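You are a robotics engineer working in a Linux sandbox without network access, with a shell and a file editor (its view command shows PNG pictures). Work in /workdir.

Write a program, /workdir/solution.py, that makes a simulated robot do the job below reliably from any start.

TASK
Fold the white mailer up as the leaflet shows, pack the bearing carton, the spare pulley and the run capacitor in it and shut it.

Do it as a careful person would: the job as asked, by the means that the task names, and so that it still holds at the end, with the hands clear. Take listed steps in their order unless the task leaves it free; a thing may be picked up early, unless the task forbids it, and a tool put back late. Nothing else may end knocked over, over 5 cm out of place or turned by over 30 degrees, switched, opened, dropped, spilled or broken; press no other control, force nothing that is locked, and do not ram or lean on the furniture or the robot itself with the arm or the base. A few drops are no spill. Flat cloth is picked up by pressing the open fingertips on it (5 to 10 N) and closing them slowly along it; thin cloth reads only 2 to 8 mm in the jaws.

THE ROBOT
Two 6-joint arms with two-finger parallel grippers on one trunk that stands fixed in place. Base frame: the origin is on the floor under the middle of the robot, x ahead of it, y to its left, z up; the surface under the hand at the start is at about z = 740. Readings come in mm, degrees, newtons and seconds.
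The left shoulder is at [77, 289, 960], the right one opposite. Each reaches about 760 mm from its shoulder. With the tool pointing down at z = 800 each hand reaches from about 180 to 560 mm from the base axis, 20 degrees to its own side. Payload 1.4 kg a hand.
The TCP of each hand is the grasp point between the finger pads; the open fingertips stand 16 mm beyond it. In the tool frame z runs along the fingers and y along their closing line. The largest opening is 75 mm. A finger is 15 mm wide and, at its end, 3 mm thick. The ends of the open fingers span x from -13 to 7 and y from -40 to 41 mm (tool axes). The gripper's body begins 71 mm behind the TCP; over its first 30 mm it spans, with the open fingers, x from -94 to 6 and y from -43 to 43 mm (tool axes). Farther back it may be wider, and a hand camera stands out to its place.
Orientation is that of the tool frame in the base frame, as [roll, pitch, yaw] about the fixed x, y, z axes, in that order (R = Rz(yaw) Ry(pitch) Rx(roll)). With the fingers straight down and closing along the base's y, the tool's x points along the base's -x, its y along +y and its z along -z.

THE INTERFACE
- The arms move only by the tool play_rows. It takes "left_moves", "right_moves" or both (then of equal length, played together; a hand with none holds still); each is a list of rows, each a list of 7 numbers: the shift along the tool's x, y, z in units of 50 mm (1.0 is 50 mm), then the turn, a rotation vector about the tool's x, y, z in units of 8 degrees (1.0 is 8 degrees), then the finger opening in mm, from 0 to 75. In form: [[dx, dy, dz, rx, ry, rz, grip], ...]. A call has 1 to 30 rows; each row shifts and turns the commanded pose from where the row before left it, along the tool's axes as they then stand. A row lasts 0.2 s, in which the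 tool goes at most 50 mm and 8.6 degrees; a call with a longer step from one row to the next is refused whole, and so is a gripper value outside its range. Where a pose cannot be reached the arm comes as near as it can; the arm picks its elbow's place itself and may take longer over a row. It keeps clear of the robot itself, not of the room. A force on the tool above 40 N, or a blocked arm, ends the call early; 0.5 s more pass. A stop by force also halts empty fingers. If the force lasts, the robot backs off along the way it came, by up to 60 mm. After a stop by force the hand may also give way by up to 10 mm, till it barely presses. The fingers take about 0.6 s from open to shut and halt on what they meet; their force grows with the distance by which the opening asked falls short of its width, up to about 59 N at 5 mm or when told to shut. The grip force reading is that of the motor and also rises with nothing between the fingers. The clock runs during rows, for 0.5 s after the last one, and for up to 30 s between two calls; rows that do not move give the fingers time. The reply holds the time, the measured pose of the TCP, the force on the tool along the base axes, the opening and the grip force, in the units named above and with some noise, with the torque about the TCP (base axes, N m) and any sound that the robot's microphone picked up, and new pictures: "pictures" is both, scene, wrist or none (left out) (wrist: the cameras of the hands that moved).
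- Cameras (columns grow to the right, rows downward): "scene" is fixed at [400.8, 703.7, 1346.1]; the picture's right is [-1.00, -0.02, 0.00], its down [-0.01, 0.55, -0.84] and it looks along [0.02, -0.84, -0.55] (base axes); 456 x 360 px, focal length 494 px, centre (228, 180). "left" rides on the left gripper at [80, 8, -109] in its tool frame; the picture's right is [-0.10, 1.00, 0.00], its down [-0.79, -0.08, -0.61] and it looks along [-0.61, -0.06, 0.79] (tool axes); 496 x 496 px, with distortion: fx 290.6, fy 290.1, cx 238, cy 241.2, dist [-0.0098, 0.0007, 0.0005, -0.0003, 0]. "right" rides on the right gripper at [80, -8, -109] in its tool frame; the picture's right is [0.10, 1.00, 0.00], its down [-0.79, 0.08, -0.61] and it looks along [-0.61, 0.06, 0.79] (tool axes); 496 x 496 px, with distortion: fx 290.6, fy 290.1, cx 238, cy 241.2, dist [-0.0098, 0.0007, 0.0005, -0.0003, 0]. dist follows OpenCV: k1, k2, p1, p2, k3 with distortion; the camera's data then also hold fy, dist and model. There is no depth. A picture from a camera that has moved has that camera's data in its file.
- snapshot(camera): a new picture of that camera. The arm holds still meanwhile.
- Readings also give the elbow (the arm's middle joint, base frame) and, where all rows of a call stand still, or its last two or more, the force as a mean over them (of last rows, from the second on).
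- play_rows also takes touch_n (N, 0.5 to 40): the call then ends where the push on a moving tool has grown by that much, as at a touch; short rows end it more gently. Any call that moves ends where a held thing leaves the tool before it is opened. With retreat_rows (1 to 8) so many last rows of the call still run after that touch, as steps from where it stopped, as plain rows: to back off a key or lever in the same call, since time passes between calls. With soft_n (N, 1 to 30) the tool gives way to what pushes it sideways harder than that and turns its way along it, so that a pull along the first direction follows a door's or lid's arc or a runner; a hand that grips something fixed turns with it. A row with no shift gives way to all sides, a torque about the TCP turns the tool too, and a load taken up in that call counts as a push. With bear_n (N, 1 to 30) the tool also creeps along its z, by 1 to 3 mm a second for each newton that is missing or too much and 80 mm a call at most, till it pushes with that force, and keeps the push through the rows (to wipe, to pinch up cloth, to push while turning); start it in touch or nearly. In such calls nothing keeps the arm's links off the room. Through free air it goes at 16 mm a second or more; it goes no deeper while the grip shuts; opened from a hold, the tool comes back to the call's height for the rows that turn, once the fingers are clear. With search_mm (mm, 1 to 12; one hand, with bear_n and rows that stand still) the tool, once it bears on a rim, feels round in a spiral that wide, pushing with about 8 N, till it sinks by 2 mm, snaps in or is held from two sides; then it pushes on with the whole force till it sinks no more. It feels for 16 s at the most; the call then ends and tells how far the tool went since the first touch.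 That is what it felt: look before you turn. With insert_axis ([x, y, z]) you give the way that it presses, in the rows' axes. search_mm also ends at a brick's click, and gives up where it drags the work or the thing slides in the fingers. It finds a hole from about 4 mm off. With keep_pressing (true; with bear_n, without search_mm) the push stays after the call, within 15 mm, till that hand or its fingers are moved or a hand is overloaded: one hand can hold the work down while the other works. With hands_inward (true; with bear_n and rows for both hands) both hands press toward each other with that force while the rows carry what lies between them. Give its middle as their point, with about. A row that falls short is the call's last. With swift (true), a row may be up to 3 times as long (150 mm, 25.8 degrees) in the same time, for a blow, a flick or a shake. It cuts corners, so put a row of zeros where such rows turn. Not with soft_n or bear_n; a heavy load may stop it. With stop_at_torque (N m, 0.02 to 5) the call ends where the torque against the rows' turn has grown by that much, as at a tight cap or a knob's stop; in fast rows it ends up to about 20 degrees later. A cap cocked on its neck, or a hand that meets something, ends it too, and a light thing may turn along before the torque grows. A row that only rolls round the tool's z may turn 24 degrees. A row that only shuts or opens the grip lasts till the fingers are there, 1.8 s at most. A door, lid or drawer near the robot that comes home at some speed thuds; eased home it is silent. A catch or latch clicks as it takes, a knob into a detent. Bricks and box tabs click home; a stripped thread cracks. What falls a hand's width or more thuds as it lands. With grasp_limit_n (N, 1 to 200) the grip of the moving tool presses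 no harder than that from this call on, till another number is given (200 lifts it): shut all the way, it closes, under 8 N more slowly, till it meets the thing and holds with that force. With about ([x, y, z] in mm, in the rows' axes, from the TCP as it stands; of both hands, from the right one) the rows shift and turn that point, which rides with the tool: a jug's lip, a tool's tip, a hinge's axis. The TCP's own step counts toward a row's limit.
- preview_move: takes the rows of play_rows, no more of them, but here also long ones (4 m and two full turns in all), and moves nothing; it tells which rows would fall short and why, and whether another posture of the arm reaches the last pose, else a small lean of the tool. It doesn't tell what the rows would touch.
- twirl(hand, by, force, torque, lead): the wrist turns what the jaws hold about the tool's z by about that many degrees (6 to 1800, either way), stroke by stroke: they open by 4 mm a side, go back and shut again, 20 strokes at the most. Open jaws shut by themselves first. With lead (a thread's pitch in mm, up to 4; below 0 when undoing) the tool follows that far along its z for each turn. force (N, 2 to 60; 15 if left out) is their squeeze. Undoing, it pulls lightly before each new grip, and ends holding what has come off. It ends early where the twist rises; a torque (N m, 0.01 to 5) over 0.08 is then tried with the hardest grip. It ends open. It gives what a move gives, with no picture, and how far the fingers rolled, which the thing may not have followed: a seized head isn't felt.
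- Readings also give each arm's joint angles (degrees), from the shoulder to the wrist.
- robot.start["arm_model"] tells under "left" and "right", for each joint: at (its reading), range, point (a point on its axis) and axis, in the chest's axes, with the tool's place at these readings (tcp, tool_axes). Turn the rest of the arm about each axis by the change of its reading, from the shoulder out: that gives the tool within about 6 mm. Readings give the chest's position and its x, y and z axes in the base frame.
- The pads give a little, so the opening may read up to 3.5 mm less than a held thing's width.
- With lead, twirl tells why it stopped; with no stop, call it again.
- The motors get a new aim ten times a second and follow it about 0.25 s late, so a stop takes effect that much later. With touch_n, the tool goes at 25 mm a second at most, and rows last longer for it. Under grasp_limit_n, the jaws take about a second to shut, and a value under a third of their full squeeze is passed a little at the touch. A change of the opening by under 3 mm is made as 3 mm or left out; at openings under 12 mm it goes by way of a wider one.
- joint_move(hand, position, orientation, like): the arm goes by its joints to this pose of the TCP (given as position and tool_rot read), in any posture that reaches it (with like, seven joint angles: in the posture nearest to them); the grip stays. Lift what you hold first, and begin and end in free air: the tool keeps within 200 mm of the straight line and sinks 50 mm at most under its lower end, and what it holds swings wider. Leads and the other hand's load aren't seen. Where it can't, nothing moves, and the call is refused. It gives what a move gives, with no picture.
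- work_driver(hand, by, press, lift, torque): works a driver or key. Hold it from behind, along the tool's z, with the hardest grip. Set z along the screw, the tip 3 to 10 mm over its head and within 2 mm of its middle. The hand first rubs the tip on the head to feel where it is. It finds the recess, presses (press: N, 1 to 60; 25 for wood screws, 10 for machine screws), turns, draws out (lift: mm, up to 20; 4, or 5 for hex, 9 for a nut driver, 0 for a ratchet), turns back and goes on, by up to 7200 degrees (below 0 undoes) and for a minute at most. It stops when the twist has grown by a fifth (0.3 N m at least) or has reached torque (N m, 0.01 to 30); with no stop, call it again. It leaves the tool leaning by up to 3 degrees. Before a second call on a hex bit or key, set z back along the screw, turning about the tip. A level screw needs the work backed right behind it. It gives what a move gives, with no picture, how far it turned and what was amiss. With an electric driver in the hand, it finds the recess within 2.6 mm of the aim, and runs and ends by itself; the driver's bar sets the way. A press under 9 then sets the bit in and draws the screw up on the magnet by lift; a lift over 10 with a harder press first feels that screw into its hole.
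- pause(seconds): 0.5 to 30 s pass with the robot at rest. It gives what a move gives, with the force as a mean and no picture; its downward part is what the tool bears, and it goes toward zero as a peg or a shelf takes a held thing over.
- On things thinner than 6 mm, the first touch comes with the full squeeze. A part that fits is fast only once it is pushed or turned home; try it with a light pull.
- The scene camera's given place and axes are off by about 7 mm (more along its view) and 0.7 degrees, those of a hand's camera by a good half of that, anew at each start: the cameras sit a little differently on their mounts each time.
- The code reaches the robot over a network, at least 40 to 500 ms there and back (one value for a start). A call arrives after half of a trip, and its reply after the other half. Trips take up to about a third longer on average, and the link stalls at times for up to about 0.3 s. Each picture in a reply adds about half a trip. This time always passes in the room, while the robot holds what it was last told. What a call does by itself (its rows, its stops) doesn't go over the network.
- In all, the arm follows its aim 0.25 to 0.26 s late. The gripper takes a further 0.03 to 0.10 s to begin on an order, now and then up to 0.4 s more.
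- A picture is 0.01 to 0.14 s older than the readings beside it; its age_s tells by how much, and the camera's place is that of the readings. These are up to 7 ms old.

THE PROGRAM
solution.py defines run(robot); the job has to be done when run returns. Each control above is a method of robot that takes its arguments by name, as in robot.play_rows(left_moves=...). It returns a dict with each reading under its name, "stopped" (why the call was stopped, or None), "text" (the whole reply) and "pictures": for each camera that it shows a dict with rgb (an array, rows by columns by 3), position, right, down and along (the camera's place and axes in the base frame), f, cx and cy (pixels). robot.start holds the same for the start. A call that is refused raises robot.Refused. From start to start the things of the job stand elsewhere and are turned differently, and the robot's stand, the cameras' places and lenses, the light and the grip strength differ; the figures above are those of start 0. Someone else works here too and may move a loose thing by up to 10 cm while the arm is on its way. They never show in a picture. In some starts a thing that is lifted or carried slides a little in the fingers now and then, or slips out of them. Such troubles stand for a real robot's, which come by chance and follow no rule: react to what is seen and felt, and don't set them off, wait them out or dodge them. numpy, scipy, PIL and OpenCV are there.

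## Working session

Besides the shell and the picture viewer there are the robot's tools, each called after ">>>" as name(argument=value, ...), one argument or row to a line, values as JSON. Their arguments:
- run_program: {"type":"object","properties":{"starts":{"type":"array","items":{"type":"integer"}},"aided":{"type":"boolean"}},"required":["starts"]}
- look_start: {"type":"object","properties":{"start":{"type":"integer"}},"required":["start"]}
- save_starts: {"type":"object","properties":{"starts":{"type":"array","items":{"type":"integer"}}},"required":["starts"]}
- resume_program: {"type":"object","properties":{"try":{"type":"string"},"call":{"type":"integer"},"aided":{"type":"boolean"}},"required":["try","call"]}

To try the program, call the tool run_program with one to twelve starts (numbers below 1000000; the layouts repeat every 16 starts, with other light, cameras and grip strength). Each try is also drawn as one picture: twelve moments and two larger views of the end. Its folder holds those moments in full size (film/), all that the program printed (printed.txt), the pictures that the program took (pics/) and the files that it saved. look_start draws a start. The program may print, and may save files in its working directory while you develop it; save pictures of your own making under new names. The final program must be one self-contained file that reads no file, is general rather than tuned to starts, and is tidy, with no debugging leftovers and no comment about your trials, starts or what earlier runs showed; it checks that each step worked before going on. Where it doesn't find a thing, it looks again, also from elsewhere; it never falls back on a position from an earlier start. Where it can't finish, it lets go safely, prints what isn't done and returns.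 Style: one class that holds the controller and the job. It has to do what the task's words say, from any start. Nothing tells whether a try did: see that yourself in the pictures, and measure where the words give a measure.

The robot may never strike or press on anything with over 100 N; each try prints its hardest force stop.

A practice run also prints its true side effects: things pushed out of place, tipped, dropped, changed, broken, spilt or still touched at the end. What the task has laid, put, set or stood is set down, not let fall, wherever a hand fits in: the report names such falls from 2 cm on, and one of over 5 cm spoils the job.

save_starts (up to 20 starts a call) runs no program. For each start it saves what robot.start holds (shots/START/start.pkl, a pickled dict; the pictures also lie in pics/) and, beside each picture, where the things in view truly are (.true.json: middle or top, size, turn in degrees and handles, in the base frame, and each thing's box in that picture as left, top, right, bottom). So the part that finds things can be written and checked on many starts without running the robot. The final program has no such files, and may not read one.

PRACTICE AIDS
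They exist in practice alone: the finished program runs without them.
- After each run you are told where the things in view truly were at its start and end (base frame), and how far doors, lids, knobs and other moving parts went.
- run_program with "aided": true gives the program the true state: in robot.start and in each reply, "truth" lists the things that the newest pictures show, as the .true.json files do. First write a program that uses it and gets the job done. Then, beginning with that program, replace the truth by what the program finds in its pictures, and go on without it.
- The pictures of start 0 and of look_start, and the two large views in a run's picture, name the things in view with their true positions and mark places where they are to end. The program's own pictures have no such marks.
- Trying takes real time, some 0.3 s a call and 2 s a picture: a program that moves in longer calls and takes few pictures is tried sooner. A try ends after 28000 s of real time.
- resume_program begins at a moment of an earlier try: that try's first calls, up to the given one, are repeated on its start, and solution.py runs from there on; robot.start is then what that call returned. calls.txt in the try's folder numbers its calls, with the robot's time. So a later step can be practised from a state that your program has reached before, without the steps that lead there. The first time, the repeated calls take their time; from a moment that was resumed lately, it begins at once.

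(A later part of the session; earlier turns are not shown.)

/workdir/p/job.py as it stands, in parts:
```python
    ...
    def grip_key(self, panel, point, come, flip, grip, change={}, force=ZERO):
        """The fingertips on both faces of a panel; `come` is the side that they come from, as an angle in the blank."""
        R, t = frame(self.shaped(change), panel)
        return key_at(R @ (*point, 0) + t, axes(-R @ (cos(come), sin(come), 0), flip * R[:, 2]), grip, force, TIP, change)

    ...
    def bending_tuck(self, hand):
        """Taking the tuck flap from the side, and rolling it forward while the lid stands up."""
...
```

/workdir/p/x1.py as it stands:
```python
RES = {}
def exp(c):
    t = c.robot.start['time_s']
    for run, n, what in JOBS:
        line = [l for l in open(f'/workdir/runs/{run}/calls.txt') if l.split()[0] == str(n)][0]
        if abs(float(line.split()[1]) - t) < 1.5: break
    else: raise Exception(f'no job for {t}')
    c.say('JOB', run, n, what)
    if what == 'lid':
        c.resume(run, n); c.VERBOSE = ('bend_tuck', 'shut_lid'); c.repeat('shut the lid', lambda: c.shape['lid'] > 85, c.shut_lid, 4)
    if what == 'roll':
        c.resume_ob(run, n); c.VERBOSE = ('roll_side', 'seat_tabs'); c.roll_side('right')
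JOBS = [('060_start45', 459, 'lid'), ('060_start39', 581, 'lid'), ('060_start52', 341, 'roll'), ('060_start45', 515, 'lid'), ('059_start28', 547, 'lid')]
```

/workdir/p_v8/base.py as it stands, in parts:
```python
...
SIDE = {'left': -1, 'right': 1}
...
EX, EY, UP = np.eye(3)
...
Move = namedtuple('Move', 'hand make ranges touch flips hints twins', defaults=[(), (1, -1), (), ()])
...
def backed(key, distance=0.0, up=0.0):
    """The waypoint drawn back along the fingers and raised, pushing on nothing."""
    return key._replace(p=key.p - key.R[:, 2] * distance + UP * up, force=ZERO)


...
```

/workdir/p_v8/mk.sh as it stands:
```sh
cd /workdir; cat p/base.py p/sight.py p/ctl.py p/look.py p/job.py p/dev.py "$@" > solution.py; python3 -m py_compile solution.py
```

```bash
cd /workdir && cat p/ctl.py && cat p/dev.py
```

```text
class Stuck(Exception):
    """A step could not be done."""


TROUBLES = (Stuck, ValueError)  # a fit that has nothing to go by raises ValueError


class MailerJob:
    """The controller of both arms and the job that they do."""

    def __init__(self, robot):
        self.robot = robot
        self.reply = robot.start
        self.random = np.random.default_rng(0)
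        self.error = {hand: ERROR_MEAN.copy() for hand in HANDS}
        self.command = {hand: self.read_pose(hand) for hand in HANDS}
        self.key = {hand: self.here(hand, OPEN) for hand in HANDS}
        self.squeezing = dict.fromkeys(HANDS, False)
        self.clicks = self.body_margin = 0
        self.mount = {}
        for hand in HANDS:
            (p, R), picture = self.read_pose(hand), robot.start['pictures'][hand]
            self.mount[hand] = (picture['position'] - p) @ R, R.T @ camera_axes(picture)
        self.scene = robot.start['pictures']['scene']['position'], camera_axes(robot.start['pictures']['scene'])
        self.tint = dict.fromkeys([*HANDS, 'scene'], 0.03)
        self.shape, self.doubt = dict(FLAT), dict.fromkeys(FLAT, 0.0)
        self.room, self.blocks = None, {}
        self.watching, self.seen_from = dict.fromkeys(HANDS), dict.fromkeys(HANDS)
        self.latched, self.packed, self.cramped = [], set(), []

    # ------------------------------------------------------------ readings

    def read_pose(self, hand):
        R = Rotation.from_euler('xyz', self.reply[f'{hand}_tool_rot'], degrees=True).as_matrix()
        return np.array(self.reply[f'{hand}_position'], float), R

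    def read_joints(self, hand):
        return joints(hand, *self.read_pose(hand))[0]

    def here(self, hand, grip=None):
        """Where the hand truly is, as a waypoint."""
        p, R = true_pose(hand, self.read_joints(hand), self.error[hand])
        return Key(p, R, self.key[hand].grip if grip is None else grip, ZERO, TIP, {})

    def gap(self, hand):
        return self.reply[f'{hand}_finger_gap']

    def place(self):
        return {name: self.shape[name] for name in PLACE}

    def spot(self):
        return np.array([self.shape[name] for name in PLACE])

    def shaped(self, change):
        return {**self.shape, **change}

    def on(self, panel, point, change={}):
        """A point of a panel, given as in the flat blank, in the base frame."""
        R, t = frame(self.shaped(change), panel)
        return R @ point + t

    # ------------------------------------------------------------ moving

    def aim(self, hand, key):
        """The joint angles to command for a waypoint, and the degrees of room that the joints have left."""
        rest, stretch = reading_for(hand, key.p, key.R, self.error[hand])
        q = rest + give(hand, rest, key.force, key.at) if key.force.any() else rest
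        aimed = chain(hand, q)
        points = np.array([aimed.p + aimed.R @ CAMERA, aimed.p + aimed.R @ BRACKET, aimed.wrist, aimed.forearm])
        body = (block_gaps(points, *PLANK) - (34, 26, 62, 58)).min() - self.body_margin
        room = min((np.minimum(q, rest) - JOINT_LOW).min(), (JOINT_HIGH - np.maximum(q, rest)).min())
        return np.clip(q, JOINT_LOW, JOINT_HIGH), min(room, stretch / 2, (q[2] + 68) / 2, body / 2)

    def rows(self, hand, path):
        """Rows for play_rows along a path, and the waypoint that each one heads for."""
        rows, heads = [], []
        p, R = self.command[hand]
        for i, key in enumerate(path):
            goal = chain(hand, self.aim(hand, key)[0])
            w = turn_of(R.T @ goal.R)
            count = int(np.ceil(max(1, np.linalg.norm(goal.p - p) / 48, np.linalg.norm(w) / 8.4)))
            shift, w = (goal.p - p) / count, w / count
            grip = 0 if self.squeezing[hand] else np.clip(key.grip, 0, OPEN)
            for _ in range(count):
                rows.append([float(v) for v in (*(R.T @ shift / 50), *(w / 8), grip)])
                p, R = p + shift, R @ turn(w)
                heads.append((i, p, R))
        return rows, heads

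    def call(self, control, **arguments):
        try:
            self.reply = {**self.reply, **getattr(self.robot, control)(**arguments)}
        except self.robot.Refused as refusal:
            raise Stuck(f'{control} was refused: {refusal}') from None
        self.clicks += sum(heard.count('click') for heard in re.findall('heard:.*', self.reply['text']))

    def anchor(self, hand):
        """Give the arm an aim that is known exactly: the pose that it has."""
        self.command[hand] = self.read_pose(hand)
        self.key[hand] = self.here(hand)
        try:
            self.call('joint_move', hand=hand, position=self.reply[f'{hand}_position'],
                      orientation=self.reply[f'{hand}_tool_rot'], like=self.reply[f'{hand}_joint angles'])
        except Stuck:
            pass

    def recover(self, hand):
        """A stop makes both arms drop their aims; take them up again, and let the other hand push as before."""
        other, key = OTHER[hand], self.key[OTHER[hand]]
        self.anchor(hand)
        self.command[other] = self.read_pose(other)
        if key.force.any():
            rows, heads = self.rows(other, between([self.here(other), key], 8))
            self.call('play_rows', **{f'{other}_moves': rows[:30]})
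            self.command[other] = self.read_pose(other) if self.reply['stopped'] else heads[:30][-1][1:]

    def play(self, hand, path, again=0, **options):
        """Follow a path, going on `again` times after a stop, and then passing over what is out of reach.

        Returns False where a force or the arm's reach ended it.
        """
        rows, heads = self.rows(hand, path)
        self.watching[hand] = None
        for first in range(0, len(rows), 30):
            part = heads[first:first + 30]
            self.call('play_rows', **{f'{hand}_moves': rows[first:first + 30]}, **options)
            self.key[hand], self.command[hand] = path[part[-1][0]], part[-1][1:]
            text = self.reply['text']
            if self.reply['stopped'] or 'out of reach' in text:
                self.recover(hand)
                self.body_margin = min(10, self.body_margin + 2 * ("robot's body" in text))
                row = re.search(r'(?:in|can:) row (\d+)', text)
                again -= 0.2 if 'left the tool' in text else 1
                if not row or again <= -1:
                    return False
                rest = path[part[min(int(row[1]), len(part)) - 1][0]:]
                return self.play(hand, rest[3 * ('out of reach' in text):] or rest[-1:], again, **options)
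        return True

    def move(self, hand, keys, step=8, hold=0, **options):
        """Go through waypoints in straight lines, and stay for some rows at the last."""
        path = between([self.key[hand], *keys], step)
        return self.play(hand, path + path[-1:] * hold, **options)

    def catch_up(self, hand, start=ZERO):
        """Make up for the way by which the arm trails its aim, beyond what it did at the start."""
        key = self.key[hand]
        lag = (key.p + start - self.here(hand).p) * (1, 1, 0)
        if 5 < np.linalg.norm(lag) < 45:
            self.move(hand, [key._replace(p=key.p + lag)], hold=1)

    def squeeze(self, hand, force):
        """Shut the jaws and keep them squeezing; returns the opening at which they halt."""
        self.squeezing[hand] = True
        self.play(hand, [self.key[hand]], grasp_limit_n=force)
        self.play(hand, [self.key[hand]] * 2)
        self.key[hand] = self.key[hand]._replace(grip=self.gap(hand))
        return self.gap(hand)

    def let_go(self, hand, keys, **options):
        """Stop squeezing, and go through waypoints."""
        self.squeezing[hand] = False
        return self.move(hand, keys, again=2, **options)

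    # ------------------------------------------------------------ planning

    def arm(self, hand):
        return arm_balls(hand, self.key[hand].p, self.key[hand].R, self.key[hand].grip)

    def clearance(self, hand, key, other, touch=()):
        """The least gap between the arm and anything that it is not meant to touch; `other` is the other arm."""
        balls = arm_balls(hand, key.p, key.R, key.grip)
        if self.squeezing[hand] and key.grip > 30:
            balls = np.vstack([balls, (*key.p + 10 * key.R[:, 2], 34)])
        points, radii = balls[:, :3], balls[:, 3]
        card = panel_gaps(self.shaped(key.change), points) - radii
        table = points[:, 2] - radii - TABLE
        touch = (*touch, *key.touch)
        for name in touch:
            if name == 'table' or name in INDEX:
                (table if name == 'table' else card[INDEX[name]])[:FINGERS] = 99
        gaps = [card.min(), table.min(), (block_gaps(points, *PLANK) - radii).min() - 8]
        gaps += [(block_gaps(points, *block) - radii).min() for name, block in self.blocks.items() if name not in touch]
        return min(*gaps, (cdist(points, other[:, :3]) - radii[:, None] - other[:, 3]).min(initial=999) - 25)

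    def plan(self, move, tries=90, other=NOTHING):
        """The best free values of a move: their cost, the room that they leave, and the values themselves."""
        hand, (low, liked, high) = move.hand, np.array(move.ranges, float).T

        def judge(flip, values):
            keys = move.make(flip, *values)
            rooms = np.array([self.aim(hand, key)[1] for key in keys])
            gaps = np.array([self.clearance(hand, key, other, move.touch) for key in keys])
            cost = np.sum(np.maximum(7 - rooms, 0) ** 2) + np.sum(np.maximum(12 - gaps, 0) ** 2) / 4
            cost += 8 * np.sum(np.maximum(2 - rooms, 0) ** 2 + np.maximum(2 - gaps, 0) ** 2)
            cost += 30 * np.sum(((values - liked) / (high - low + 1e-9)) ** 2)
            return cost, min(rooms.min(), gaps.min() + 4), (flip, *values)

        def improved(best, spreads):
            for spread in spreads:
                if best[0] > 1:
                    flip, *values = best[2]
                    step = self.random.normal(0, spread, len(low)) * (high - low) * (self.random.random(len(low)) < 0.7)
                    best = min(best, judge(flip, np.clip(values + step, low, high)))
            return best

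        found = [judge(flip, liked) for flip in move.flips] + [judge(hint[0], np.array(hint[1:])) for hint in move.hints]
        if min(found)[0] > 1:
            found = [improved(best, np.geomspace(0.6, 0.2, tries // 3)) for best in sorted(found)[:4]]
        return improved(min(found), np.geomspace(0.25, 0.02, tries))

    def choose(self, move, avoid=NOTHING):
        """The best values of a move, clear of the other arm."""
        return self.best_values(move, np.vstack([self.arm(OTHER[move.hand]), avoid]))

    def best_values(self, move, other):
        """The best values of a move; where none leave room, notes the mailer's place as cramped and raises Stuck."""
        best = self.plan(move, other=other)
        if best[1] < 2:
            best = min(best, self.plan(move, 300, other))
        if best[1] < 0:
            if move.touch:
                self.cramped.append((move, self.spot()))
            raise Stuck(f'the {move.hand} hand has no room')
        return best[2]

    def easiest(self, build):
        """For the hand that can do a move more easily: the cost, the room, and the move with its best values."""
        ((cost, room, values), move), (_, twin) = sorted((self.plan(move, 45), move) for move in map(build, HANDS))
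        return cost, room, move._replace(hints=[values], twins=[twin])

    def make_way(self, move):
        """Take the other hand out of the way of a move."""
        values = move.hints[0] if move.hints else self.plan(move, 45)[2]
        self.watch(OTHER[move.hand], np.vstack([arm_balls(move.hand, *key[:3])[FINGERS:] for key in move.make(*values)]))
        return move._replace(hints=[values])

    def easier(self, build):
        return self.make_way(self.easiest(build)[2])

    def route(self, hand, goal):
        """A path through free air to a waypoint, by the joints."""
        def key_of(q):
            return goal._replace(force=ZERO, change={}, touch=(), **dict(zip('pR', true_pose(hand, q, self.error[hand]))))

        def line(a, b, step):
            count = int(np.abs((b - a) * (1.3, 1.3, 1, .7, .6, .4)).max() / step) + 1
            return [a + (b - a) * t for t in np.arange(1, count + 1) / count]

        other = self.arm(OTHER[hand])
        ends = [self.aim(hand, key._replace(force=ZERO))[0] for key in (self.key[hand], goal)]
        tight = [self.clearance(hand, key_of(q), other) - 2 for q in ends]

        def free(a, b):
            for q in line(a, b, 2.5):
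                need = min(15, *(gap + np.abs(q - end).max() * 0.7 for gap, end in zip(tight, ends)))
                if self.clearance(hand, key_of(q), other) < need:
                    return False
            return True

        trees = [[(ends[0],)], [(ends[1],)]]
        nodes = ends if free(*ends) else None
        for attempt in range(600):
            if nodes is not None:
                break
            grown, far = trees[attempt % 2], trees[1 - attempt % 2]
            branch = grown[self.random.integers(len(grown))]
            step = self.random.normal(0, 1, 6) * (12, 12, 12, 18, 18, 25) + (0, -8, -4, 4, 0, 0) + (far[0][0] - branch[-1]) * 0.2
            q = np.clip(branch[-1] + step, JOINT_LOW + (60, 30, 12, 6, 20, 6), JOINT_HIGH - (60, 6, 6, 6, 20, 6))
            if free(branch[-1], q):
                grown.append((*branch, q))
                near = min(far, key=lambda other: np.abs(other[-1] - q).sum())
                if free(q, near[-1]):
                    nodes = [*grown[-1], *near[::-1]][::1 - 2 * (attempt % 2)]
        if nodes is None:
            raise Stuck(f'the {hand} hand finds no free way')
        path, i = [], 0
        while i < len(nodes) - 1:
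            j = next(j for j in range(len(nodes) - 1, i, -1) if j == i + 1 or free(nodes[i], nodes[j]))
            path += [key_of(q) for q in line(nodes[i], nodes[j], 3.5)]
            i = j
        return path

    def travel(self, hand, goal):
        for _ in range(3):
            if self.play(hand, self.route(hand, goal)):
                return
            self.move(hand, [backed(self.key[hand], 15, 15)])
        raise Stuck(f'the {hand} arm is stopped on its way')


import sys, pickle, json, traceback, time
np.set_printoptions(precision=1, suppress=True, linewidth=200)
def things(t):
    if isinstance(t, dict): t = t.get('things', t)
    return {x['name'].replace('white mailer ', ''): x for x in t or []}
TNAME = {'front': 'front wall', 'back': 'back wall', 'lid': 'lid', 'tuck': 'tuck flap'}
for _s in HANDS:
    TNAME.update({f'{_s} front ear': f'{_s} front ear', f'{_s} back ear': f'{_s} back ear', f'{_s} outer': f'{_s} outer wall', f'{_s} top': f'{_s} wall top', f'{_s} inner': f'{_s} inner wall', f'{_s} wing': f'{_s} lid wing'})
def short(n): return ''.join(w[0] for w in n.split()) if ' ' in n else n
def true_shape(T,shape,ref):
    shape={**FLAT,**shape}
    for n,t in TNAME.items():
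        if t in T: shape[n]=T[t]['now']
    zs=[T[t]['pivot'][2] for t in ('front wall','left outer wall','right outer wall') if t in T]
    if zs: shape['tipped']=float(min(zs)>756)
    R = turn(UP * ref[2]); cal = lambda p: R @ np.array(p, float) + (*ref[:2], 0); A, B = [], []
    for n, t in TNAME.items():
        if t in T:
            Rs, ts = frame({**shape, 'x': 0, 'y': 0, 'yaw': 0, 'tilt': 0}, n); P = PANELS[n]
            mid = np.r_[P.hinge[:2] + np.abs(cross(P.out, UP))[:2] * (P.outline.min(0) + P.outline.max(0)) / 2, 0]
            if 'wing' not in n and 'ear' not in n: A.append((Rs @ mid + ts)[:2]); B.append(cal(T[t]['pivot'])[:2])
    if len(A)>2:
        A, B = np.array(A) @ (1, 1j), np.array(B) @ (1, 1j); r = np.sum((B - B.mean()) * np.conj(A - A.mean())); r /= abs(r); c = B.mean() - r * A.mean()
        shape.update(x=c.real, y=c.imag, yaw=np.degrees(np.angle(r)))
    return shape
class Dev(MailerJob):
    SKIP = ('cramped', 'play', 'settle', 'cpu', 'robot', 'reply', 'out', 'T', 'pics', 't0')
    def __init__(self, robot):
        self.n = 0; self.out = open('out.txt', 'w', buffering=1); self.ref = None; self.T = {}; self.pics = []; self.t0 = time.time(); self.marks = 0
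        if len(robot.start.get('pictures') or ()) < 3: self.robot, self.reply = robot, robot.start
        else: super().__init__(robot)
    def resume(self, run, n): self.load(f'/workdir/runs/{run}/st{n}.pkl'); self.n = n
    def resume_ob(self, run, n):
        d = pickle.load(open(f'/workdir/runs/{run}/ob{n}.pkl', 'rb')); self.load(d['before']); self.shape = {**FLAT, **d['after']}; self.doubt = dict.fromkeys(FLAT, 1.0); self.n = n
    def tell(self, label, cams=('left', 'right', 'scene')):
        self.T = {}
        for cam in cams: self.call('snapshot', camera=cam)
        t = true_shape(self.T, self.shape, self.ref); z = {short(k): round(self.T[TNAME[k]]['pivot'][2] - 741.5) for k in ('left outer', 'right outer', 'front', 'back') if TNAME[k] in self.T}
        self.say('  T', self.n, label, np.array([t[k] for k in PLACE]).round().astype(int), ' '.join(f'{short(k)}={t[k]:.0f}' for k in CREASES if TNAME[k] in self.T and abs(t[k]) > 2.5 and k.split()[0] not in self.latched), z)
    def say(self, *a): print(*a, file=self.out)
    def state(self): return {k: (v if k not in ('key', 'seen_from') else {h: x and tuple(x) for h, x in v.items()}) if k != 'room' else v and tuple(v) for k, v in self.__dict__.items() if k not in self.SKIP}
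    def keep(self): pickle.dump(self.state(), open(f'st{self.n}.pkl', 'wb'))
    def load(self, f):
        self.__dict__.update(pickle.load(open(f, 'rb')) if isinstance(f, str) else f); self.room = self.room and Room(*self.room)
        self.shape = {**FLAT, **self.shape}; self.doubt = {**FLAT, **self.doubt}; self.cramped = []; self.body_margin = 0; self.packed = set(self.packed)
        for k in ('key', 'seen_from'): setattr(self, k, {h: x and Key(*x) for h, x in getattr(self, k).items()})
    def call(self, control, **a):
        t = time.time(); self.cpu = getattr(self, 'cpu', 0)
        if t - self.t0 > 7000: raise TimeoutError
        try: super().call(control, **a); self.cpu += time.time() - t
        except Stuck as e: self.say('REFUSED', self.n, e); raise
        finally: self.n += 1
        if control == 'snapshot': self.T.update(things(self.reply.get('truth'))); return
        txt = [l for l in self.reply['text'].split('\n') if not l.startswith(('left_', 'right_', 'time', 'chest', 'left joints', 'right joints', 'stops so far'))]
        if txt: self.say('TXT', self.n, ' '.join(txt)[:170])
    def choose(self, move, avoid=NOTHING):
        name = move.make.__qualname__.split('.')[1]; v = super().choose(move, avoid)
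        if name != 'go_look':
            keys = move.make(*v); o = self.arm(OTHER[move.hand])
            self.say('  plan', move.hand[0], name, f'q{min(self.aim(move.hand, k)[1] for k in keys):.0f} gap{min(self.clearance(move.hand, k, o, move.touch) for k in keys):.0f}', v[0], np.array(v[1:]).round())
        return v
    def search(self):
        if not all(p in self.blocks or p in self.packed for p in PARTS):
            self.T = {}; self.pics = []; before = pickle.loads(pickle.dumps(self.state())); miss = [p[:3] for p in PARTS if p not in self.blocks and p not in self.packed]
            try: super().search()
            finally: self.say('  SEARCH', self.n, miss, len(self.pics), self.parts()); pickle.dump(dict(pics=self.pics, T=self.T, before=before), open(f'se{self.n}.pkl', 'wb'))
    def look_inside(self):
        self.T = {}; n = len(self.pics); r = super().look_inside(); F, c = frame(true_shape(self.T, self.shape, self.ref), 'floor')
        pickle.dump(dict(pics=self.pics[n:], T=self.T, before=self.state()), open(f'in{self.n}.pkl', 'wb'))
        self.say('  INSIDE', self.n, {p[:3]: np.round(x).astype(int).tolist() for p, x in r.items()}, 'true', {p[:3]: np.round((turn(UP * self.ref[2]) @ self.T[p]['centre'] + (*self.ref[:2], 0) - c) @ F).astype(int).tolist() for p in PARTS if p in self.T})
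        return r
    def shift_inside(self, *a): r = super().shift_inside(*a); self.say('  SHIFT', self.n, a, r); return r
    def squeeze(self, hand, force):
        g = super().squeeze(hand, force); self.gaps = getattr(self, 'gaps', []) + [round(g)]; return g
    def off(self, hand):
        k, h = self.key[hand], self.here(hand); F = frame(self.shape, 'floor')[0]; c = frame(self.shape, 'floor')[1] - UP * CARD / 2
        tips = [(h.p + h.R @ (TIP + s * EY * self.gap(hand) / 2) - c) @ F for s in (1, -1)]
        self.say('   at', self.n, *tips, 'turn', turn_of(h.R @ k.R.T) @ F, 'F', np.array(self.reply[hand + '_ft_force']) @ F, 'gap', self.gap(hand))
    ABORT = {}; VERBOSE = ()
    def move(self, hand, keys, **o):
        r = super().move(hand, keys, **o); f = sys._getframe(1)
        if f.f_code.co_name in self.VERBOSE: self.tell(f'{f.f_code.co_name}:{f.f_lineno}', (OTHER[hand], hand)); self.off(hand)
        elif f.f_code.co_name == 'roll_side' and self.T and f.f_locals.get('_', 0) == 0 and f.f_locals.get('i', 0) in (0, 1, 3) and len(keys) != 2 and not isinstance(self, globals().get('Off', int)):
            self.tell(f"roll{f.f_locals.get('i', '')}", (OTHER[hand], hand))
            if self.ABORT.get(len(self.latched)) == f.f_locals.get('i', -1):
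                del self.ABORT[len(self.latched)]; k = f.f_locals['keys']; self.let_go(hand, [k[-2]._replace(p=k[-2].p + f.f_locals['outward'] * 50 + UP * 30)], step=15); raise Stuck('forced')
        return r
    def slide(self, place): self.say('  SLIDE', self.n, np.round(place)); return super().slide(place)
    def drag(self, part, goal, *a): self.say('  DRAG', self.n, part, self.blocks[part][0][:2].round(), goal[:2].round()); return super().drag(part, goal, *a)
    def view(self, camera, spread, picture=None):
        v = super().view(camera, spread, picture); self.pics.append(dict(n=self.n, camera=camera, lens=v.lens, q=v.q, t=v.t, R=v.R, spread=spread, tint=self.tint[camera], arms={h: (*self.here(h)[:2], self.gap(h), self.read_joints(h)) for h in HANDS})); return v
    def repeat(self, what, done, step, tries):
        def marked():
            self.keep(); self.say(f'== {self.n} {what} ({time.time()-self.t0:.0f}s)'); step()
        super().repeat(what, done, marked, tries)
    def trouble(self, what, trouble): self.say('TROUBLE', self.n, what, trouble, '' if isinstance(trouble, Stuck) else traceback.format_exc()[-700:])
    def survey(self):
        try: super().survey()
        finally:
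            if self.ref is None: pickle.dump(dict(pics=self.pics, T=self.T), open('survey.pkl', 'wb'))
        self.say('SURVEY', self.n, np.array([*self.place().values()]), 'ref', self.ref, 'room', round(turn_of(self.room.R)[2]), np.array(self.room[2:]), self.parts(), f'{time.time()-self.t0:.0f}s'); self.keep()
    def parts(self):
        out = []
        for n in PARTS:
            if n in self.T and n not in self.packed:
                c = turn(UP * self.ref[2]) @ self.T[n]['centre'] + (*self.ref[:2], 0); m = 180 if n[0] == 'r' else 90
                if n not in self.blocks: out.append(n[:3] + '?'); continue
                e = np.linalg.norm((self.blocks[n][0] - c)[:2]); a = 0 if n[0] == 's' else (turn_of(self.blocks[n][1])[2] - self.T[n]['yaw'] - self.ref[2] + m / 2) % m - m / 2
                if e > 8 or abs(a) > 10: out.append(f'{n[:3]}:{e:.0f}/{a:.0f}')
        return ' '.join(out)
    def observe(self, hand, *needed):
        if self.ref is None:
            pickle.dump(dict(pics=self.pics, T=self.T), open('survey.pkl', 'wb'))
            t = true_shape(self.T, FLAT, (0, 0, 0)); d = self.shape['yaw'] - t['yaw']
            self.ref = np.r_[np.array([self.shape['x'], self.shape['y']]) - turn(UP * d)[:2, :2] @ (t['x'], t['y']), d] if self.T else np.zeros(3)
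        self.T = {}; self.pics = []; before = self.state(); before = pickle.loads(pickle.dumps(before)); n0 = self.n
        try: return super().observe(hand, *needed)
        finally:
            t = true_shape(self.T, self.shape, self.ref); s = self.shape
            pickle.dump(dict(pics=self.pics, T=self.T, before=before, after=dict(s), needed=needed), open(f'ob{self.n}.pkl', 'wb'))
            bad = ' '.join(f'{short(k)}:{wrap(s[k]-t[k]):.0f}' for k in FLAT if abs(wrap(s[k] - t[k])) > (0.5 if k == 'tipped' else 1.5 if k == 'yaw' else 3.5 if k in PLACE else 4.5) and not (k.split()[0] in self.latched and 'wing' not in k))
            self.say('#', self.n, hand[0], len(self.pics), np.array([t[k] for k in PLACE]).round().astype(int), ' '.join(f'{short(k)}={t[k]:.0f}' for k in CREASES if abs(t[k]) > 2.5 and not (k.split()[0] in self.latched and 'wing' not in k)) + ' TIPPED' * int(t['tipped']), '!! ' * bool(bad) + bad, self.parts(), 'g' + str(self.gaps) if getattr(self, 'gaps', 0) else ''); self.gaps = []
def run(robot):
    c = Dev(robot)
    try: exp(c)
    except Stuck as e: c.say('STUCK', e)
    except Exception: c.say(traceback.format_exc()[-700:])
    c.keep(); c.say('END', c.n, f'{time.time()-c.t0:.0f}s, in calls {c.cpu:.0f}s')
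```

```bash
cd /workdir && ls runs | tail -5; cat runs/061*/out.txt | cut -c1-200 | head -60; diff p_v8/job.py p/job.py | head -120
```

```text
060_start57
060_start60
060_start62
061_start45
062_start52
JOB 060_start45 459 lid
== 459 shut the lid (0s)
  plan l bending_tuck q7 gap6 -1 [  6.  90.  32.  -8. 124.]
# 470 l 5 [ 397 -135  -97] front=90 back=90 lw=90 rw=91   
  T 477 bend_tuck:2066 [ 481 -153  -99] front=90 back=91 lid=30 tuck=74 {'lo': 6, 'front': 0, 'back': 14}
   at 477 [ -2.   39.7 155.7] [ -2.   40.5 153.8] turn [-4.1  1.1 -1.7] F [-0.5 -1.   0.7] gap 2.1
  T 480 bend_tuck:2067 [ 473 -143  -97] front=90 back=91 lid=23 tuck=30 {'lo': 12, 'front': 0, 'back': 22}
   at 480 [ -5.8  30.8 194.1] [ -5.8  29.9 192.2] turn [ 0.9 -0.4  0.8] F [1.4 1.6 0.4] gap 2.1
# 490 l 5 [ 482 -143  -94] front=90 back=91 lid=10 tuck=38 lw=90 rw=91   g[2]
== 490 shut the lid (105s)
  SLIDE 490 [ 396. -135.  -96.]
  plan r sliding q4 gap7 -1 [ 33. -26.]
# 497 r 3 [ 483 -142  -95] front=90 back=89 lid=9 tuck=38 lw=88 rw=91   
# 509 r 3 [ 392 -137  -95] front=89 back=88 lid=9 tuck=38 lw=88 rw=91   g[2]
  plan l bending_tuck q9 gap6 -1 [  6.  90.  32.  -8. 123.]
# 513 l 2 [ 393 -137  -95] front=89 back=90 lid=9 tuck=38 lw=88 rw=91 !! x:-4  
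  T 520 bend_tuck:2066 [ 483 -153  -98] front=89 back=91 lid=33 tuck=67 {'lo': 8, 'front': 0, 'back': 18}
   at 520 [ -2.7  41.  153.9] [ -2.7  41.7 151.9] turn [-4.3  1.  -1.4] F [-0.4 -0.5  0.6] gap 2.1
  T 523 bend_tuck:2067 [ 473 -142  -95] front=89 back=91 lid=24 tuck=27 {'lo': 14, 'front': 0, 'back': 26}
   at 523 [ -6.   33.4 195.4] [ -5.9  32.5 193.6] turn [ 0.9 -0.2  1. ] F [1.  3.  0.6] gap 2.1
# 533 l 5 [ 486 -143  -94] front=89 back=91 lid=13 tuck=36 lw=88 rw=91   g[2]
== 533 shut the lid (226s)
  SLIDE 533 [ 396. -135.  -96.]
  plan l sliding q25 gap-2 1 [-60. -32.]
# 541 l 4 [ 488 -143  -95] front=89 back=91 lid=11 tuck=35 lw=90 rw=91   
TROUBLE 545 shut the lid the left hand did not catch the card 
# 554 l 4 [ 514 -202  -99] front=89 back=89 lid=13 tuck=39 lw=90 rw=91   g[0]
== 554 shut the lid (288s)
  SLIDE 554 [ 396. -135.  -96.]
  plan r sliding q11 gap-0 -1 [-42.  -6.]
# 561 r 3 [ 515 -202 -100] front=89 back=90 lid=12 tuck=39 lw=89 rw=91   
# 572 r 3 [ 400 -135  -95] front=90 back=90 lid=12 tuck=39 lw=89 rw=91   g[2]
  plan l bending_tuck q7 gap6 -1 [  6.  90.  31.  -8. 124.]
# 577 l 2 [ 399 -135  -95] front=90 back=90 lid=12 tuck=39 lw=89 rw=91 !! x:-4  
  T 584 bend_tuck:2066 [ 492 -149  -98] front=90 back=91 lid=32 tuck=68 {'lo': 12, 'front': 0, 'back': 24}
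   at 584 [ -2.3  40.3 155.9] [ -2.4  41.1 154. ] turn [-3.7  1.  -1.6] F [-0.7 -0.6  0.1] gap 2.1
  T 587 bend_tuck:2067 [ 483 -140  -95] front=90 back=91 lid=25 tuck=25 {'lo': 14, 'front': 0, 'back': 30}
   at 587 [ -6.2  32.9 194.1] [ -6.2  32.  192.2] turn [ 0.9 -0.4  0.8] F [0.3 2.  0.2] gap 2.1
# 596 l 5 [ 497 -142  -95] front=90 back=91 lid=13 tuck=36 lw=88 rw=91   g[2]
STUCK could not shut the lid: the left hand did not catch the card
END 596 403s, in calls 273s
334c334
<         keys = self.take(self.make_way(self.holding_lid(holder, 0) if 'wing' in flap else self.holding_front(holder)))
---
>         keys = self.take(self.make_way(self.holding_lid(holder) if 'wing' in flap else self.holding_front(holder)))
688,689c688,689
<     def holding_lid(self, hand, bend):
<         """Taking the upright lid by its tuck flap, and bending that forward by an angle."""
---
>     def holding_lid(self, hand):
>         """Taking the open lid by its tuck flap, and standing both upright."""
692,695c692,693
<         def make(flip, spot, slant, back):
<             now = self.shape['lid'], self.shape['tuck']
<             keys = [self.grip_key('tuck', (s * spot, 268), 90 - s * slant, flip, 3, {'lid': a, 'tuck': b})
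<                     for a, b in (np.linspace(now, (back, bend), 6) if bend else [now, (0, 0)])]
---
>         def make(flip, spot, slant):
>             keys = [self.grip_key('tuck', (s * spot, 268), 90 - s * slant, flip, 3, change) for change in ({}, {'lid': 0, 'tuck': 0})]
698c696
<         return Move(hand, make, [(-20, 25, 50), (-30, 20, 90), (0, 3, 10)], ('tuck',))
---
>         return Move(hand, make, [(-20, 25, 50), (-30, 20, 90)], ('tuck',))
700,701c698,711
<     def fork_key(self, flip, spot, nod, lid, tuck, far, push, pinch=False):
<         """The front finger on the tuck flap, so far from its crease; the rear finger behind the lid, or pinching it."""
---
>     def bending_tuck(self, hand):
>         """Taking the tuck flap from the side, and rolling it forward while the lid stands up."""
>         s = SIDE[hand]
> 
>         def make(flip, spot, slant, far, back, bend):
>             way = [*np.linspace((self.shape['lid'], self.shape['tuck']), (back, bend), 7), (0, 0.75 * bend), (2, 0.5 * bend)]
>             keys = [self.grip_key('tuck', (s * spot, 237 + far), 90 - s * slant, flip, 3, {'lid': a, 'tuck': b}) for a, b in way]
>             return [backed(keys[0], 92 - spot)._replace(grip=40), *keys, backed(keys[-1], 92 - spot)._replace(grip=40)]
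> 
>         bends = (118 if self.shape['lid'] < 15 else 50, 125, 128)
>         return Move(hand, make, [(-20, 10, 50), (-30, 85, 90), (22, 29, 34), (-12, -8, 0), bends], ('tuck',))
> 
>     def fork_key(self, flip, spot, nod, lid, tuck, push, pinch=False):
>         """The front finger on the tuck flap; the rear finger behind the lid, or pinching it."""
703c713
<         on_tuck = self.on('tuck', (spot, 237 + far, -1.5), change)
---
>         on_tuck = self.on('tuck', (spot, 272, -1.5), change)
710,711c720,721
<     def tucking(self, hand, shut):
<         """Pushing the tuck flap down with a fingertip; to shut, also pinching it to the lid, steering it in and pressing."""
---
>     def tucking(self, hand):
>         """Pushing the tuck flap down with a fingertip, pinching it to the lid, steering it in and pressing the lid home."""
714c724
<             upright = self.fork_key(flip, spot, nod, lid, tuck, 35, 0)
---
>             upright = self.fork_key(flip, spot, nod, lid, tuck, 0)
719,725c729,731
<             give_way = np.clip(72 - tuck, 8, 25)
<             keys = [self.fork_key(flip, spot, nod, lid + give_way * a, tuck + (110 - tuck) * b, 35 if shut else far, push)
<                     for a, b, far, push in ((0, 0, 49, 0.5), (0.5, 0.25, 50, 1.5), (0.85, 0.5, 49, 2.5), (1, 0.75, 46, 3), (1, 1, 43, 3))]
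<             if not shut:
<                 return [backed(keys[0], 0, 30), *keys, *keys[-2:0:-1], backed(keys[0], 0, 30)]
<             keys += [self.fork_key(flip, spot, nod, a, b, 35, 3, True)
<                      for a, b in ((max(lid + give_way + 4, 26), 113), (46, 115), (59, 116), (70, 112))]
---
>             keys = [self.fork_key(flip, spot, nod, lid + 14 * a, tuck + (110 - tuck) * b, push)
>                     for a, b, push in ((0, 0, 0.5), (0.5, 0.25, 1.5), (0.85, 0.5, 2.5), (1, 0.75, 3), (1, 1, 3))]
>             keys += [self.fork_key(flip, spot, nod, a, b, 3, True) for a, b in ((lid + 18, 113), (46, 115), (59, 116), (70, 112))]
729a736,744
>     def bend_tuck(self):
>         move = self.easier(self.bending_tuck)
>         keys = self.take(move, 'lid', 'tuck')
>         self.move(move.hand, keys[1:7], hold=2)
>         self.move(move.hand, keys[7:-1], again=1)
>         self.let_go(move.hand, [keys[-2]._replace(grip=40)] * 2 + keys[-1:], step=15)
>         self.expect({**keys[-1].change, **self.place()}, 12)
>         self.observe(move.hand, 'lid', 'tuck')
> 
731,732c746,751
<         """Fold the wings in, bend the tuck flap, and bring the lid down with the flap inside the front wall."""
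<         if self.shape['lid'] < 10:
---
>         """Fold the wings in, bend the tuck flap, and bring the lid down with the flap inside the front wall.
> 
>         The lid starts from upright; else the push on the flap would slide the mailer away.
>         """
>         lid = self.shape['lid']
>         if lid <= 70:
735c754
<             if self.shape[f'{side} wing'] < 86 and self.shape['lid'] < 45:
---
>             if self.shape[f'{side} wing'] < 86 and lid < 15:
737,750c756,762
<         shut = self.shape['tuck'] > 53
<         _, room, move = self.easiest(lambda hand: self.tucking(hand, shut))
<         if self.shape['lid'] <= 70 and (self.shape['tuck'] < 30 or (room < 0 and self.shape['lid'] >= 10)):
<             move = self.easier(lambda hand: self.holding_lid(hand, 90))
<             keys = self.take(move, 'lid', 'tuck')
<             self.move(move.hand, keys[1:], hold=2)
<             self.move(move.hand, [key for key in keys[::-1] if key.change['tuck'] >= 35])
<             self.expect(self.key[move.hand].change, 12)
<             self.leave(move.hand)
<         else:
<             keys = move.make(*self.approach(self.make_way(move), *self.lid_creases()))
<             self.expect({'lid': 80, 'tuck': 90} if shut else {'lid': self.shape['lid'] + 3, 'tuck': self.shape['tuck'] + 10}, 30 if shut else 12)
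<             for key in keys[1:]:
<                 self.move(move.hand, [key], hold=1, grasp_limit_n=200)
---
>         if lid <= 70 and (lid >= 15 or self.shape['tuck'] < 52):
>             return self.bend_tuck()
>         move = self.easier(self.tucking)
>         keys = move.make(*self.approach(move, *self.lid_creases()))
>         self.expect({'lid': 80, 'tuck': 90}, 30)
>         for key in keys[1:]:
>             self.move(move.hand, [key], hold=1, grasp_limit_n=200)
```

```bash
cd /workdir && cat p/base.py | sed -n 1,343p
```

```text
"""Fold the white mailer, pack the three parts in it and shut it.

Lengths are in mm, angles in degrees, forces in N.  The mailer's own frame has its origin in the
middle of the floor panel, X to the right, Y towards the lid and Z up.
"""
import re
from collections import namedtuple
from copy import copy
from functools import lru_cache, partial
from types import SimpleNamespace

import cv2
import numpy as np
from scipy.ndimage import map_coordinates
from scipy.optimize import least_squares
from scipy.spatial.distance import cdist
from scipy.spatial.transform import Rotation

HANDS = ('left', 'right')
OTHER = {'left': 'right', 'right': 'left'}
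SIDE = {'left': -1, 'right': 1}
TABLE = 740.0
CARD = 3.0
EX, EY, UP = np.eye(3)
ZERO = np.zeros(3)


# ---------------------------------------------------------------- rotations

def cos(a):
    return np.cos(np.radians(a))


def sin(a):
    return np.sin(np.radians(a))


def asin(value):
    return np.degrees(np.arcsin(np.clip(value, -1, 1)))


def unit(v):
    return np.asarray(v, float) / np.linalg.norm(v)


def cross(a, b):
    return np.array([a[1] * b[2] - a[2] * b[1], a[2] * b[0] - a[0] * b[2], a[0] * b[1] - a[1] * b[0]])


def turn(vector):
    """Matrix of a rotation vector."""
    return cv2.Rodrigues(np.radians(np.asarray(vector, float)))[0]


def turn_of(R):
    """Rotation vector of a matrix."""
    return Rotation.from_matrix(R).as_rotvec(degrees=True)


def axes(along, across):
    """Tool axes with the fingers pointing one way and closing as near as may be along another."""
    z = unit(along)
    y = unit(across - z * (across @ z))
    return np.array([cross(y, z), y, z]).T


def wrap(a):
    return (a + 180) % 360 - 180


# ---------------------------------------------------------------- arms

SHOULDER = {'left': np.array([60, 300, 960.0]), 'right': np.array([60, -300, 960.0])}
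PLANK = np.array([60, 0, 875]), np.eye(3), np.array([120, 410, 22])
JOINT_LOW = np.array([-148, -88, -75, -88, -88, -118.0])
JOINT_HIGH = np.array([148, 118, 85, 88, 88, 118.0])
STIFFNESS = np.array([65, 75, 60, 13, 11, 8.0])  # N m / rad
FLANGE = np.array([[0, 0, 1.0], [0, 1, 0], [-1, 0, 0]])
WRIST_TO_TCP = np.array([44, 0, 166.3])
TIP = np.array([-3, 0, 16.0])
CAMERA, BRACKET = np.array([80, 0, -109.0]), np.array([50, 0, -135.0])
OPEN = 75.0
HOP = 35.0

# How an arm differs from its readings: camera shift (3) and turn (3), joint offsets (6),
# shift (3) and tilt (2) of the arm's foot, sag of two wrist joints (2).
ERROR_MEAN = np.r_[np.zeros(17), 0.8, 1.7]
ERROR_SPREAD = np.array([2, 2, 2.5, .5, .5, .5, 1.5, 1, 1, 4, 2, 2, 15, 15, 10, .7, .7, .3, .4])
# The postures in which these errors show: lean ahead, lean to the left, roll.
SURVEY = ((20, 0, -90), (10, 25, -55), (35, -25, -35), (0, 0, 0), (10, -25, 45), (35, 20, 60), (20, 0, 90))

Chain = namedtuple('Chain', 'p R shoulder elbow forearm wrist pitch_axis wrist_axis')


def chain(hand, q):
    """Forward kinematics."""
    yaw = turn(UP * q[0])
    side = yaw[:, 1]
    shoulder = SHOULDER[hand] + 20 * yaw[:, 0]
    elbow = shoulder + yaw @ turn(EY * q[1]) @ (0, 0, 264)
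    forearm = elbow + yaw @ turn(EY * (q[1] + q[2])) @ (245, 0, 60)
    R = yaw @ turn(EY * (q[1] + q[2] + q[3]))
    wrist = forearm + 74 * R[:, 0]
    tool = R @ turn(UP * q[4]) @ turn(EX * q[5]) @ FLANGE
    return Chain(wrist + tool @ WRIST_TO_TCP, tool, shoulder, elbow, forearm, wrist, side, R[:, 2])


def joints(hand, p, R):
    """Inverse kinematics: the joint angles, and the mm by which the arm could stretch farther."""
    w = p - R @ WRIST_TO_TCP - SHOULDER[hand]
    yaw = np.degrees(np.arctan2(w[1], w[0]))
    M = turn(-UP * yaw) @ R @ FLANGE.T
    pitch = np.arctan2(-M[2, 0], M[0, 0])
    if pitch < -np.pi / 2:
        pitch += 2 * np.pi
    r = np.hypot(w[0], w[1]) - 20 - 74 * np.cos(pitch)
    z = w[2] + 74 * np.sin(pitch)
    upper, lower, span = 264.0, 252.24, np.hypot(r, z)
    bend = np.arccos(min(1, max(-1, (span ** 2 - upper ** 2 - lower ** 2) / (2 * upper * lower))))
    q1 = np.degrees(np.arctan2(r, z) - np.arctan2(lower * np.sin(bend), upper + lower * np.cos(bend)))
    q2 = np.degrees(bend) - 76.24
    q4 = np.degrees(np.arcsin(min(1, max(-1, M[1, 0]))))
    q5 = np.degrees(np.arctan2(-M[1, 2], M[1, 1]))
    return np.array([yaw, q1, q2, np.degrees(pitch) - q1 - q2, q4, q5]), 512 - span


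def give(hand, q, force, at):
    """Joint angles by which the aim must lead for the tool point `at` to push with a force."""
    c = chain(hand, q)
    point = c.p + c.R @ at
    hinges = ((UP, SHOULDER[hand]), (c.pitch_axis, c.shoulder), (c.pitch_axis, c.elbow), (c.pitch_axis, c.forearm),
              (c.wrist_axis, c.wrist), (c.R[:, 2], c.wrist))
    return np.degrees([cross(axis, point - on) @ force / 1000 for axis, on in hinges] / STIFFNESS)


def joint_errors(hand, q, error):
    """Offsets of the joints, with the sag of the wrist under the hand's weight."""
    c = chain(hand, q)
    centre = c.wrist + c.R @ (5, 0, 75)
    pitch = cross(0.7 * (centre - c.forearm) + 0.6 * (c.wrist - c.forearm), -UP) @ c.pitch_axis
    side = cross(0.7 * (centre - c.wrist), -UP) @ c.wrist_axis
    return error[6:12] + 9.81e-3 * np.array([0, 0, 0, error[17] * pitch, error[18] * side, 0])


def true_pose(hand, q, error):
    """Where the tool truly is at these joint readings."""
    c = chain(hand, q + joint_errors(hand, q, error))
    foot, tilt = SHOULDER[hand] - 40 * UP, turn((error[15], error[16], 0))
    return tilt @ (c.p - foot) + foot + error[12:15], tilt @ c.R


def reading_for(hand, p, R, error):
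    """The joint readings at which the tool truly is at a pose, and the stretch that is left."""
    foot, tilt = SHOULDER[hand] - 40 * UP, turn((error[15], error[16], 0))
    q, stretch = joints(hand, tilt.T @ (p - foot - error[12:15]) + foot, tilt.T @ R)
    return q - joint_errors(hand, q - error[6:12], error), stretch


def camera_pose(hand, q, error, mount):
    """Where a hand's camera truly is; `mount` is its given place and axes in the tool frame."""
    p, R = true_pose(hand, q, error)
    return p + R @ (mount[0] + error[:3]), R @ mount[1] @ turn(error[3:6])


def reach(point):
    """The distance from the nearer shoulder."""
    return min(np.linalg.norm(point - shoulder) for shoulder in SHOULDER.values())


def finger_balls():
    """One finger as balls (x, y, z, radius) in the tool frame, its pad at y = 0."""
    balls = []
    for height, count in ((2, 2), (9, 3), (18, 3), (29, 4), (42, 4), (57, 4)):
        r = 1.5 + 0.177 * height
        balls += [(x, r, 16 - height, r) for x in np.linspace(7 - r, r - 13 - height, count)]
    return np.array(balls)


FINGER = finger_balls()
NOTHING = np.zeros((0, 4))
FINGERS = 2 * len(FINGER)
HAND = np.array([(x, y, -87, 19) for x in (-76, -44, -12) for y in (-25, 0, 25)]
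                + [(-44, 0, -118, 33), (-44, 0, -145, 33), (*CAMERA, 19), (50, 0, -114, 12), (20, 0, -118, 14)])


def arm_balls(hand, p, R, grip):
    """The whole arm as balls (x, y, z, radius): fingers, hand, wrist, forearm."""
    c = chain(hand, joints(hand, p, R)[0])
    finger = FINGER + (0, grip / 2, 0, 0)
    tool = np.vstack([finger, finger * (1, -1, 1, 1), HAND])
    tool[:, :3] = tool[:, :3] @ R.T + p
    links = [(*c.wrist, 36), (*c.wrist + 62 * c.wrist_axis, 34), (*(c.wrist + c.forearm) / 2, 36), (*c.forearm, 38)]
    links += [(*(c.forearm + (c.elbow - c.forearm) * t), 36) for t in (0.2, 0.4, 0.6, 0.8, 1)]
    return np.vstack([tool, links])


def body_balls(hand, q):
    """The upper arm, and its half of the plank that it stands on, as balls."""
    c = chain(hand, q)
    upper = [(*(c.shoulder + (c.elbow - c.shoulder) * t), 45) for t in np.arange(-0.2, 1.1, 0.15)]
    return np.array(upper + [(x, -SIDE[hand] * y, 875, 30) for x in range(-40, 161, 40) for y in range(20, 400, 37)])


# ---------------------------------------------------------------- the mailer

Panel = namedtuple('Panel', 'parent hinge out outline')


def blank():
    """The panels as they lie in the flat blank: parent, a point of the crease, the way out, outline."""
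    def rectangle(x0, x1, y0, y1):
        return [(x0, y0), (x1, y0), (x1, y1), (x0, y1)]

    corner = [(77.6, 237), (77.6, 273), (74.8, 283.5), (67, 291.3), (56.5, 294.2)]
    panels = {
        'floor': (None, (0, 0), (0, 0), rectangle(-93.3, 93.3, -59, 59)),
        'front': ('floor', (0, -59), (0, -1), rectangle(-90, 90, -121.6, -59)),
        'back': ('floor', (0, 59), (0, 1), rectangle(-90, 90, 59, 121.9)),
        'lid': ('back', (0, 121.9), (0, 1), rectangle(-82, 82, 121.9, 237)),
        'tuck': ('lid', (0, 237), (0, 1), corner + [(-x, y) for x, y in corner[::-1]]),
    }
    ear = [(90, 62), (144.5, 66), (144.5, 104.5), (119.7, 118), (90, 120.2)]
    wing = [(82, 124.5), (96, 128.2), (106.5, 135), (117.5, 146), (126.2, 157.7), (136.1, 173.5), (136.1, 211.8), (82, 231)]
    for side, s in SIDE.items():
        for name, parent, x, outline in (
                ('front ear', 'front', 90, [(x, -y) for x, y in ear]),
                ('back ear', 'back', 90, ear),
                ('outer', 'floor', 93.3, rectangle(93.3, 156.3, -60.3, 60.3)),
                ('top', f'{side} outer', 156.3, rectangle(156.3, 163.1, -56.4, 56.4)),
                ('inner', f'{side} top', 163.1, [(163.1, -56.2), (224, -53.2), (224, 53.2), (163.1, 56.2)]),
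                ('wing', 'lid', 82, wing)):
            panels[f'{side} {name}'] = (parent, (s * x, 0), (s, 0), [(s * x, y) for x, y in outline])
    result = {}
    for name, (parent, hinge, out, outline) in panels.items():
        outline = np.array(outline, float)
        if cv2.contourArea(outline.astype('f4'), True) < 0:
            outline = outline[::-1]
        result[name] = Panel(parent, np.r_[hinge, 0.0], np.r_[out, 0.0], outline)
    return result


def borders(outline, count=10):
    """A convex outline as lines (nx, ny, offset) with the outside positive."""
    step = np.roll(outline, -1, 0) - outline
    normal = step[:, ::-1] * (1, -1) / np.linalg.norm(step, axis=1)[:, None]
    return np.resize(np.c_[normal, -np.sum(normal * outline, 1)], (count, 3))


PANELS = blank()
INDEX = {name: i for i, name in enumerate(PANELS)}
BORDERS = np.array([borders(panel.outline) for panel in PANELS.values()])
# A shape is the mailer's place on the table, its tilt (right side up), whether it has tipped onto its back (0 or 1)
# and the angle of each crease.
SIDE_PARTS = ('outer', 'top', 'inner', 'front ear', 'back ear')
PLACE, CREASES = ('x', 'y', 'yaw'), tuple(PANELS)[1:]
FLAT = dict.fromkeys([*PLACE, 'tilt', 'tipped', *CREASES], 0.0)


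@lru_cache(512)
def _frames(values):
    shape = dict(zip(FLAT, values))
    yaw, tilt, tip = turn(UP * shape['yaw']), turn(-EY * shape['tilt']), turn(-EX * shape['back'] * shape['tipped'])
    side, back = -EX * 93.3 * np.sign(shape['tilt']), PANELS['back'].hinge
    Rs = [yaw @ tilt @ tip]
    ts = [yaw @ (side - tilt @ side + back - tip @ back) + (shape['x'], shape['y'], TABLE + CARD / 2)]
    for name, panel in list(PANELS.items())[1:]:
        R, t = Rs[INDEX[panel.parent]], ts[INDEX[panel.parent]]
        fold = turn(cross(panel.out, UP) * shape[name])
        Rs.append(R @ fold)
        ts.append(t + R @ (panel.hinge - fold @ panel.hinge))
    return np.array(Rs), np.array(ts)


def frames(shape):
    """For all panels, the turns and shifts that take blank coordinates to the base frame."""
    return _frames(tuple(shape[name] for name in FLAT))


def frame(shape, name):
    Rs, ts = frames(shape)
    return Rs[INDEX[name]], ts[INDEX[name]]


def panel_gaps(shape, points):
    """Distances (panels by points) from the card."""
    Rs, ts = frames(shape)
    local = (points[None] - ts[:, None]) @ Rs
    outside = (local[..., :2] @ BORDERS[..., :2].transpose(0, 2, 1) + BORDERS[:, None, :, 2]).max(2)
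    return np.hypot(np.maximum(outside, 0), local[..., 2]) - CARD / 2


def block_gaps(points, centre, R, half):
    """Signed distances from a block."""
    d = np.abs((points - centre) @ R) - half
    return np.linalg.norm(np.maximum(d, 0), axis=1) + np.minimum(d.max(1), 0)


# The parts: half their size with and without what stands out, their place in the mailer, the turns at which
# the jaws may take them, whether they are round, and how much blue and white print tell for or against them.
Part = namedtuple('Part', 'half body slot turns round blue printed')
PARTS = {'bearing carton': Part(np.array([25, 25, 9]), np.array([25, 25, 9]), (-34, -9), range(0, 360, 90), False, 1, 0),
         'spare pulley': Part(np.array([24, 24, 9.5]), np.array([24, 24, 9.5]), (18, 31), range(0, 360, 45), True, -1, -1),
         'run capacitor': Part(np.array([24, 22, 10]), np.array([24, 16, 10]), (33, -20), (0, 180), False, -1, 1)}

# A stage of the work: the mailer's place that suits the arms best (its mirror image is as good), by how much that may
# be missed, how x follows yaw and yaw follows y, the spot that the fingers need, and how far out the wrist goes.
Stage = namedtuple('Stage', 'place slack skew spot wrist')
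FRONT = Stage((360, -150, -135), (25, 120, 100), (0, 0), (0, -125), 0)
EARS = Stage((366, -170, -138), (17, 90, 11), (0, 0.22), (170, 85), 200)
WALLS = Stage((392, -150, -97), (25, 50, 8), (-2.5, 0), (255, 0), 395)
LID = Stage((398, -130, -97), (25, 35, 9), (0, 0), (90, 0), 280)

# A waypoint: true pose of the TCP, opening, the force to push with, the tool point that pushes,
# how the mailer's shape then differs from the present one, and what else the fingers may touch there.
Key = namedtuple('Key', 'p R grip force at change touch', defaults=[()])

# A move with free values: `make(flip, *values)` gives its waypoints, each range is (lowest, liked best, highest),
# `touch` names what the fingers may touch, `hints` are values that were found good before, and `twins` would do as well.
Move = namedtuple('Move', 'hand make ranges touch flips hints twins', defaults=[(), (1, -1), (), ()])


def key_at(point, R, grip, force=ZERO, at=TIP, change=None):
    """The waypoint that puts the tool point `at` on a point."""
    return Key(point - R @ at, R, grip, force, np.asarray(at, float), change or {})


def backed(key, distance=0.0, up=0.0):
    """The waypoint drawn back along the fingers and raised, pushing on nothing."""
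    return key._replace(p=key.p - key.R[:, 2] * distance + UP * up, force=ZERO)


def between(keys, step, angle=5, force=3, grip=8):
    """Waypoints in small steps from the first key on through the others."""
    path = []
    for a, b in zip(keys, keys[1:]):
        w = turn_of(a.R.T @ b.R)
        count = int(np.ceil(max(1, np.linalg.norm(b.p - a.p) / step, np.linalg.norm(w) / angle,
                                np.linalg.norm(b.force - a.force) / force, abs(b.grip - a.grip) / grip)))
        for t in np.arange(1, count + 1) / count:
            path.append(b._replace(p=a.p + (b.p - a.p) * t, R=a.R @ turn(w * t), grip=a.grip + (b.grip - a.grip) * t,
                                   force=a.force + (b.force - a.force) * t))
    return path
```

```bash
cd /workdir && python3 - <<'E'
import re
s=open('p/job.py').read()
old=s[s.index('    def bending_tuck'):s.index('    def fork_key')]
new='''    def bending_tuck(self, hand):
        """Taking the tuck flap from the side, and rolling it forward while the upright lid presses the mailer down."""
        s, lid, tuck = SIDE[hand], self.shape['lid'], self.shape['tuck']

        def make(flip, spot, slant, far, back, bend):
            way = [(lid, tuck, 0), *np.linspace((lid / 2, tuck, 8), (back, bend, 9), 6), (-2, 0.75 * bend, 6), (2, 0.5 * bend, 0)]
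            keys = [self.grip_key('tuck', (s * spot, 237 + far), 90 - s * slant, flip, 3, {'lid': a, 'tuck': b}, -UP * push)
                    for a, b, push in way]
            return [backed(keys[0], 92 - spot)._replace(grip=40), *keys, backed(keys[-1], 92 - spot)._replace(grip=40)]

        bends = (118 if lid < 15 else 50, 125, 128)
        return Move(hand, make, [(-20, 10, 50), (-30, 85, 90), (22, 29, 34), (-12, -8, 0), bends], ('tuck',))

'''
s=s.replace(old,new)
open('p/job.py','w').write(s)
E
sh p/mk.sh p/x1.py
```

```text
(no output)
```

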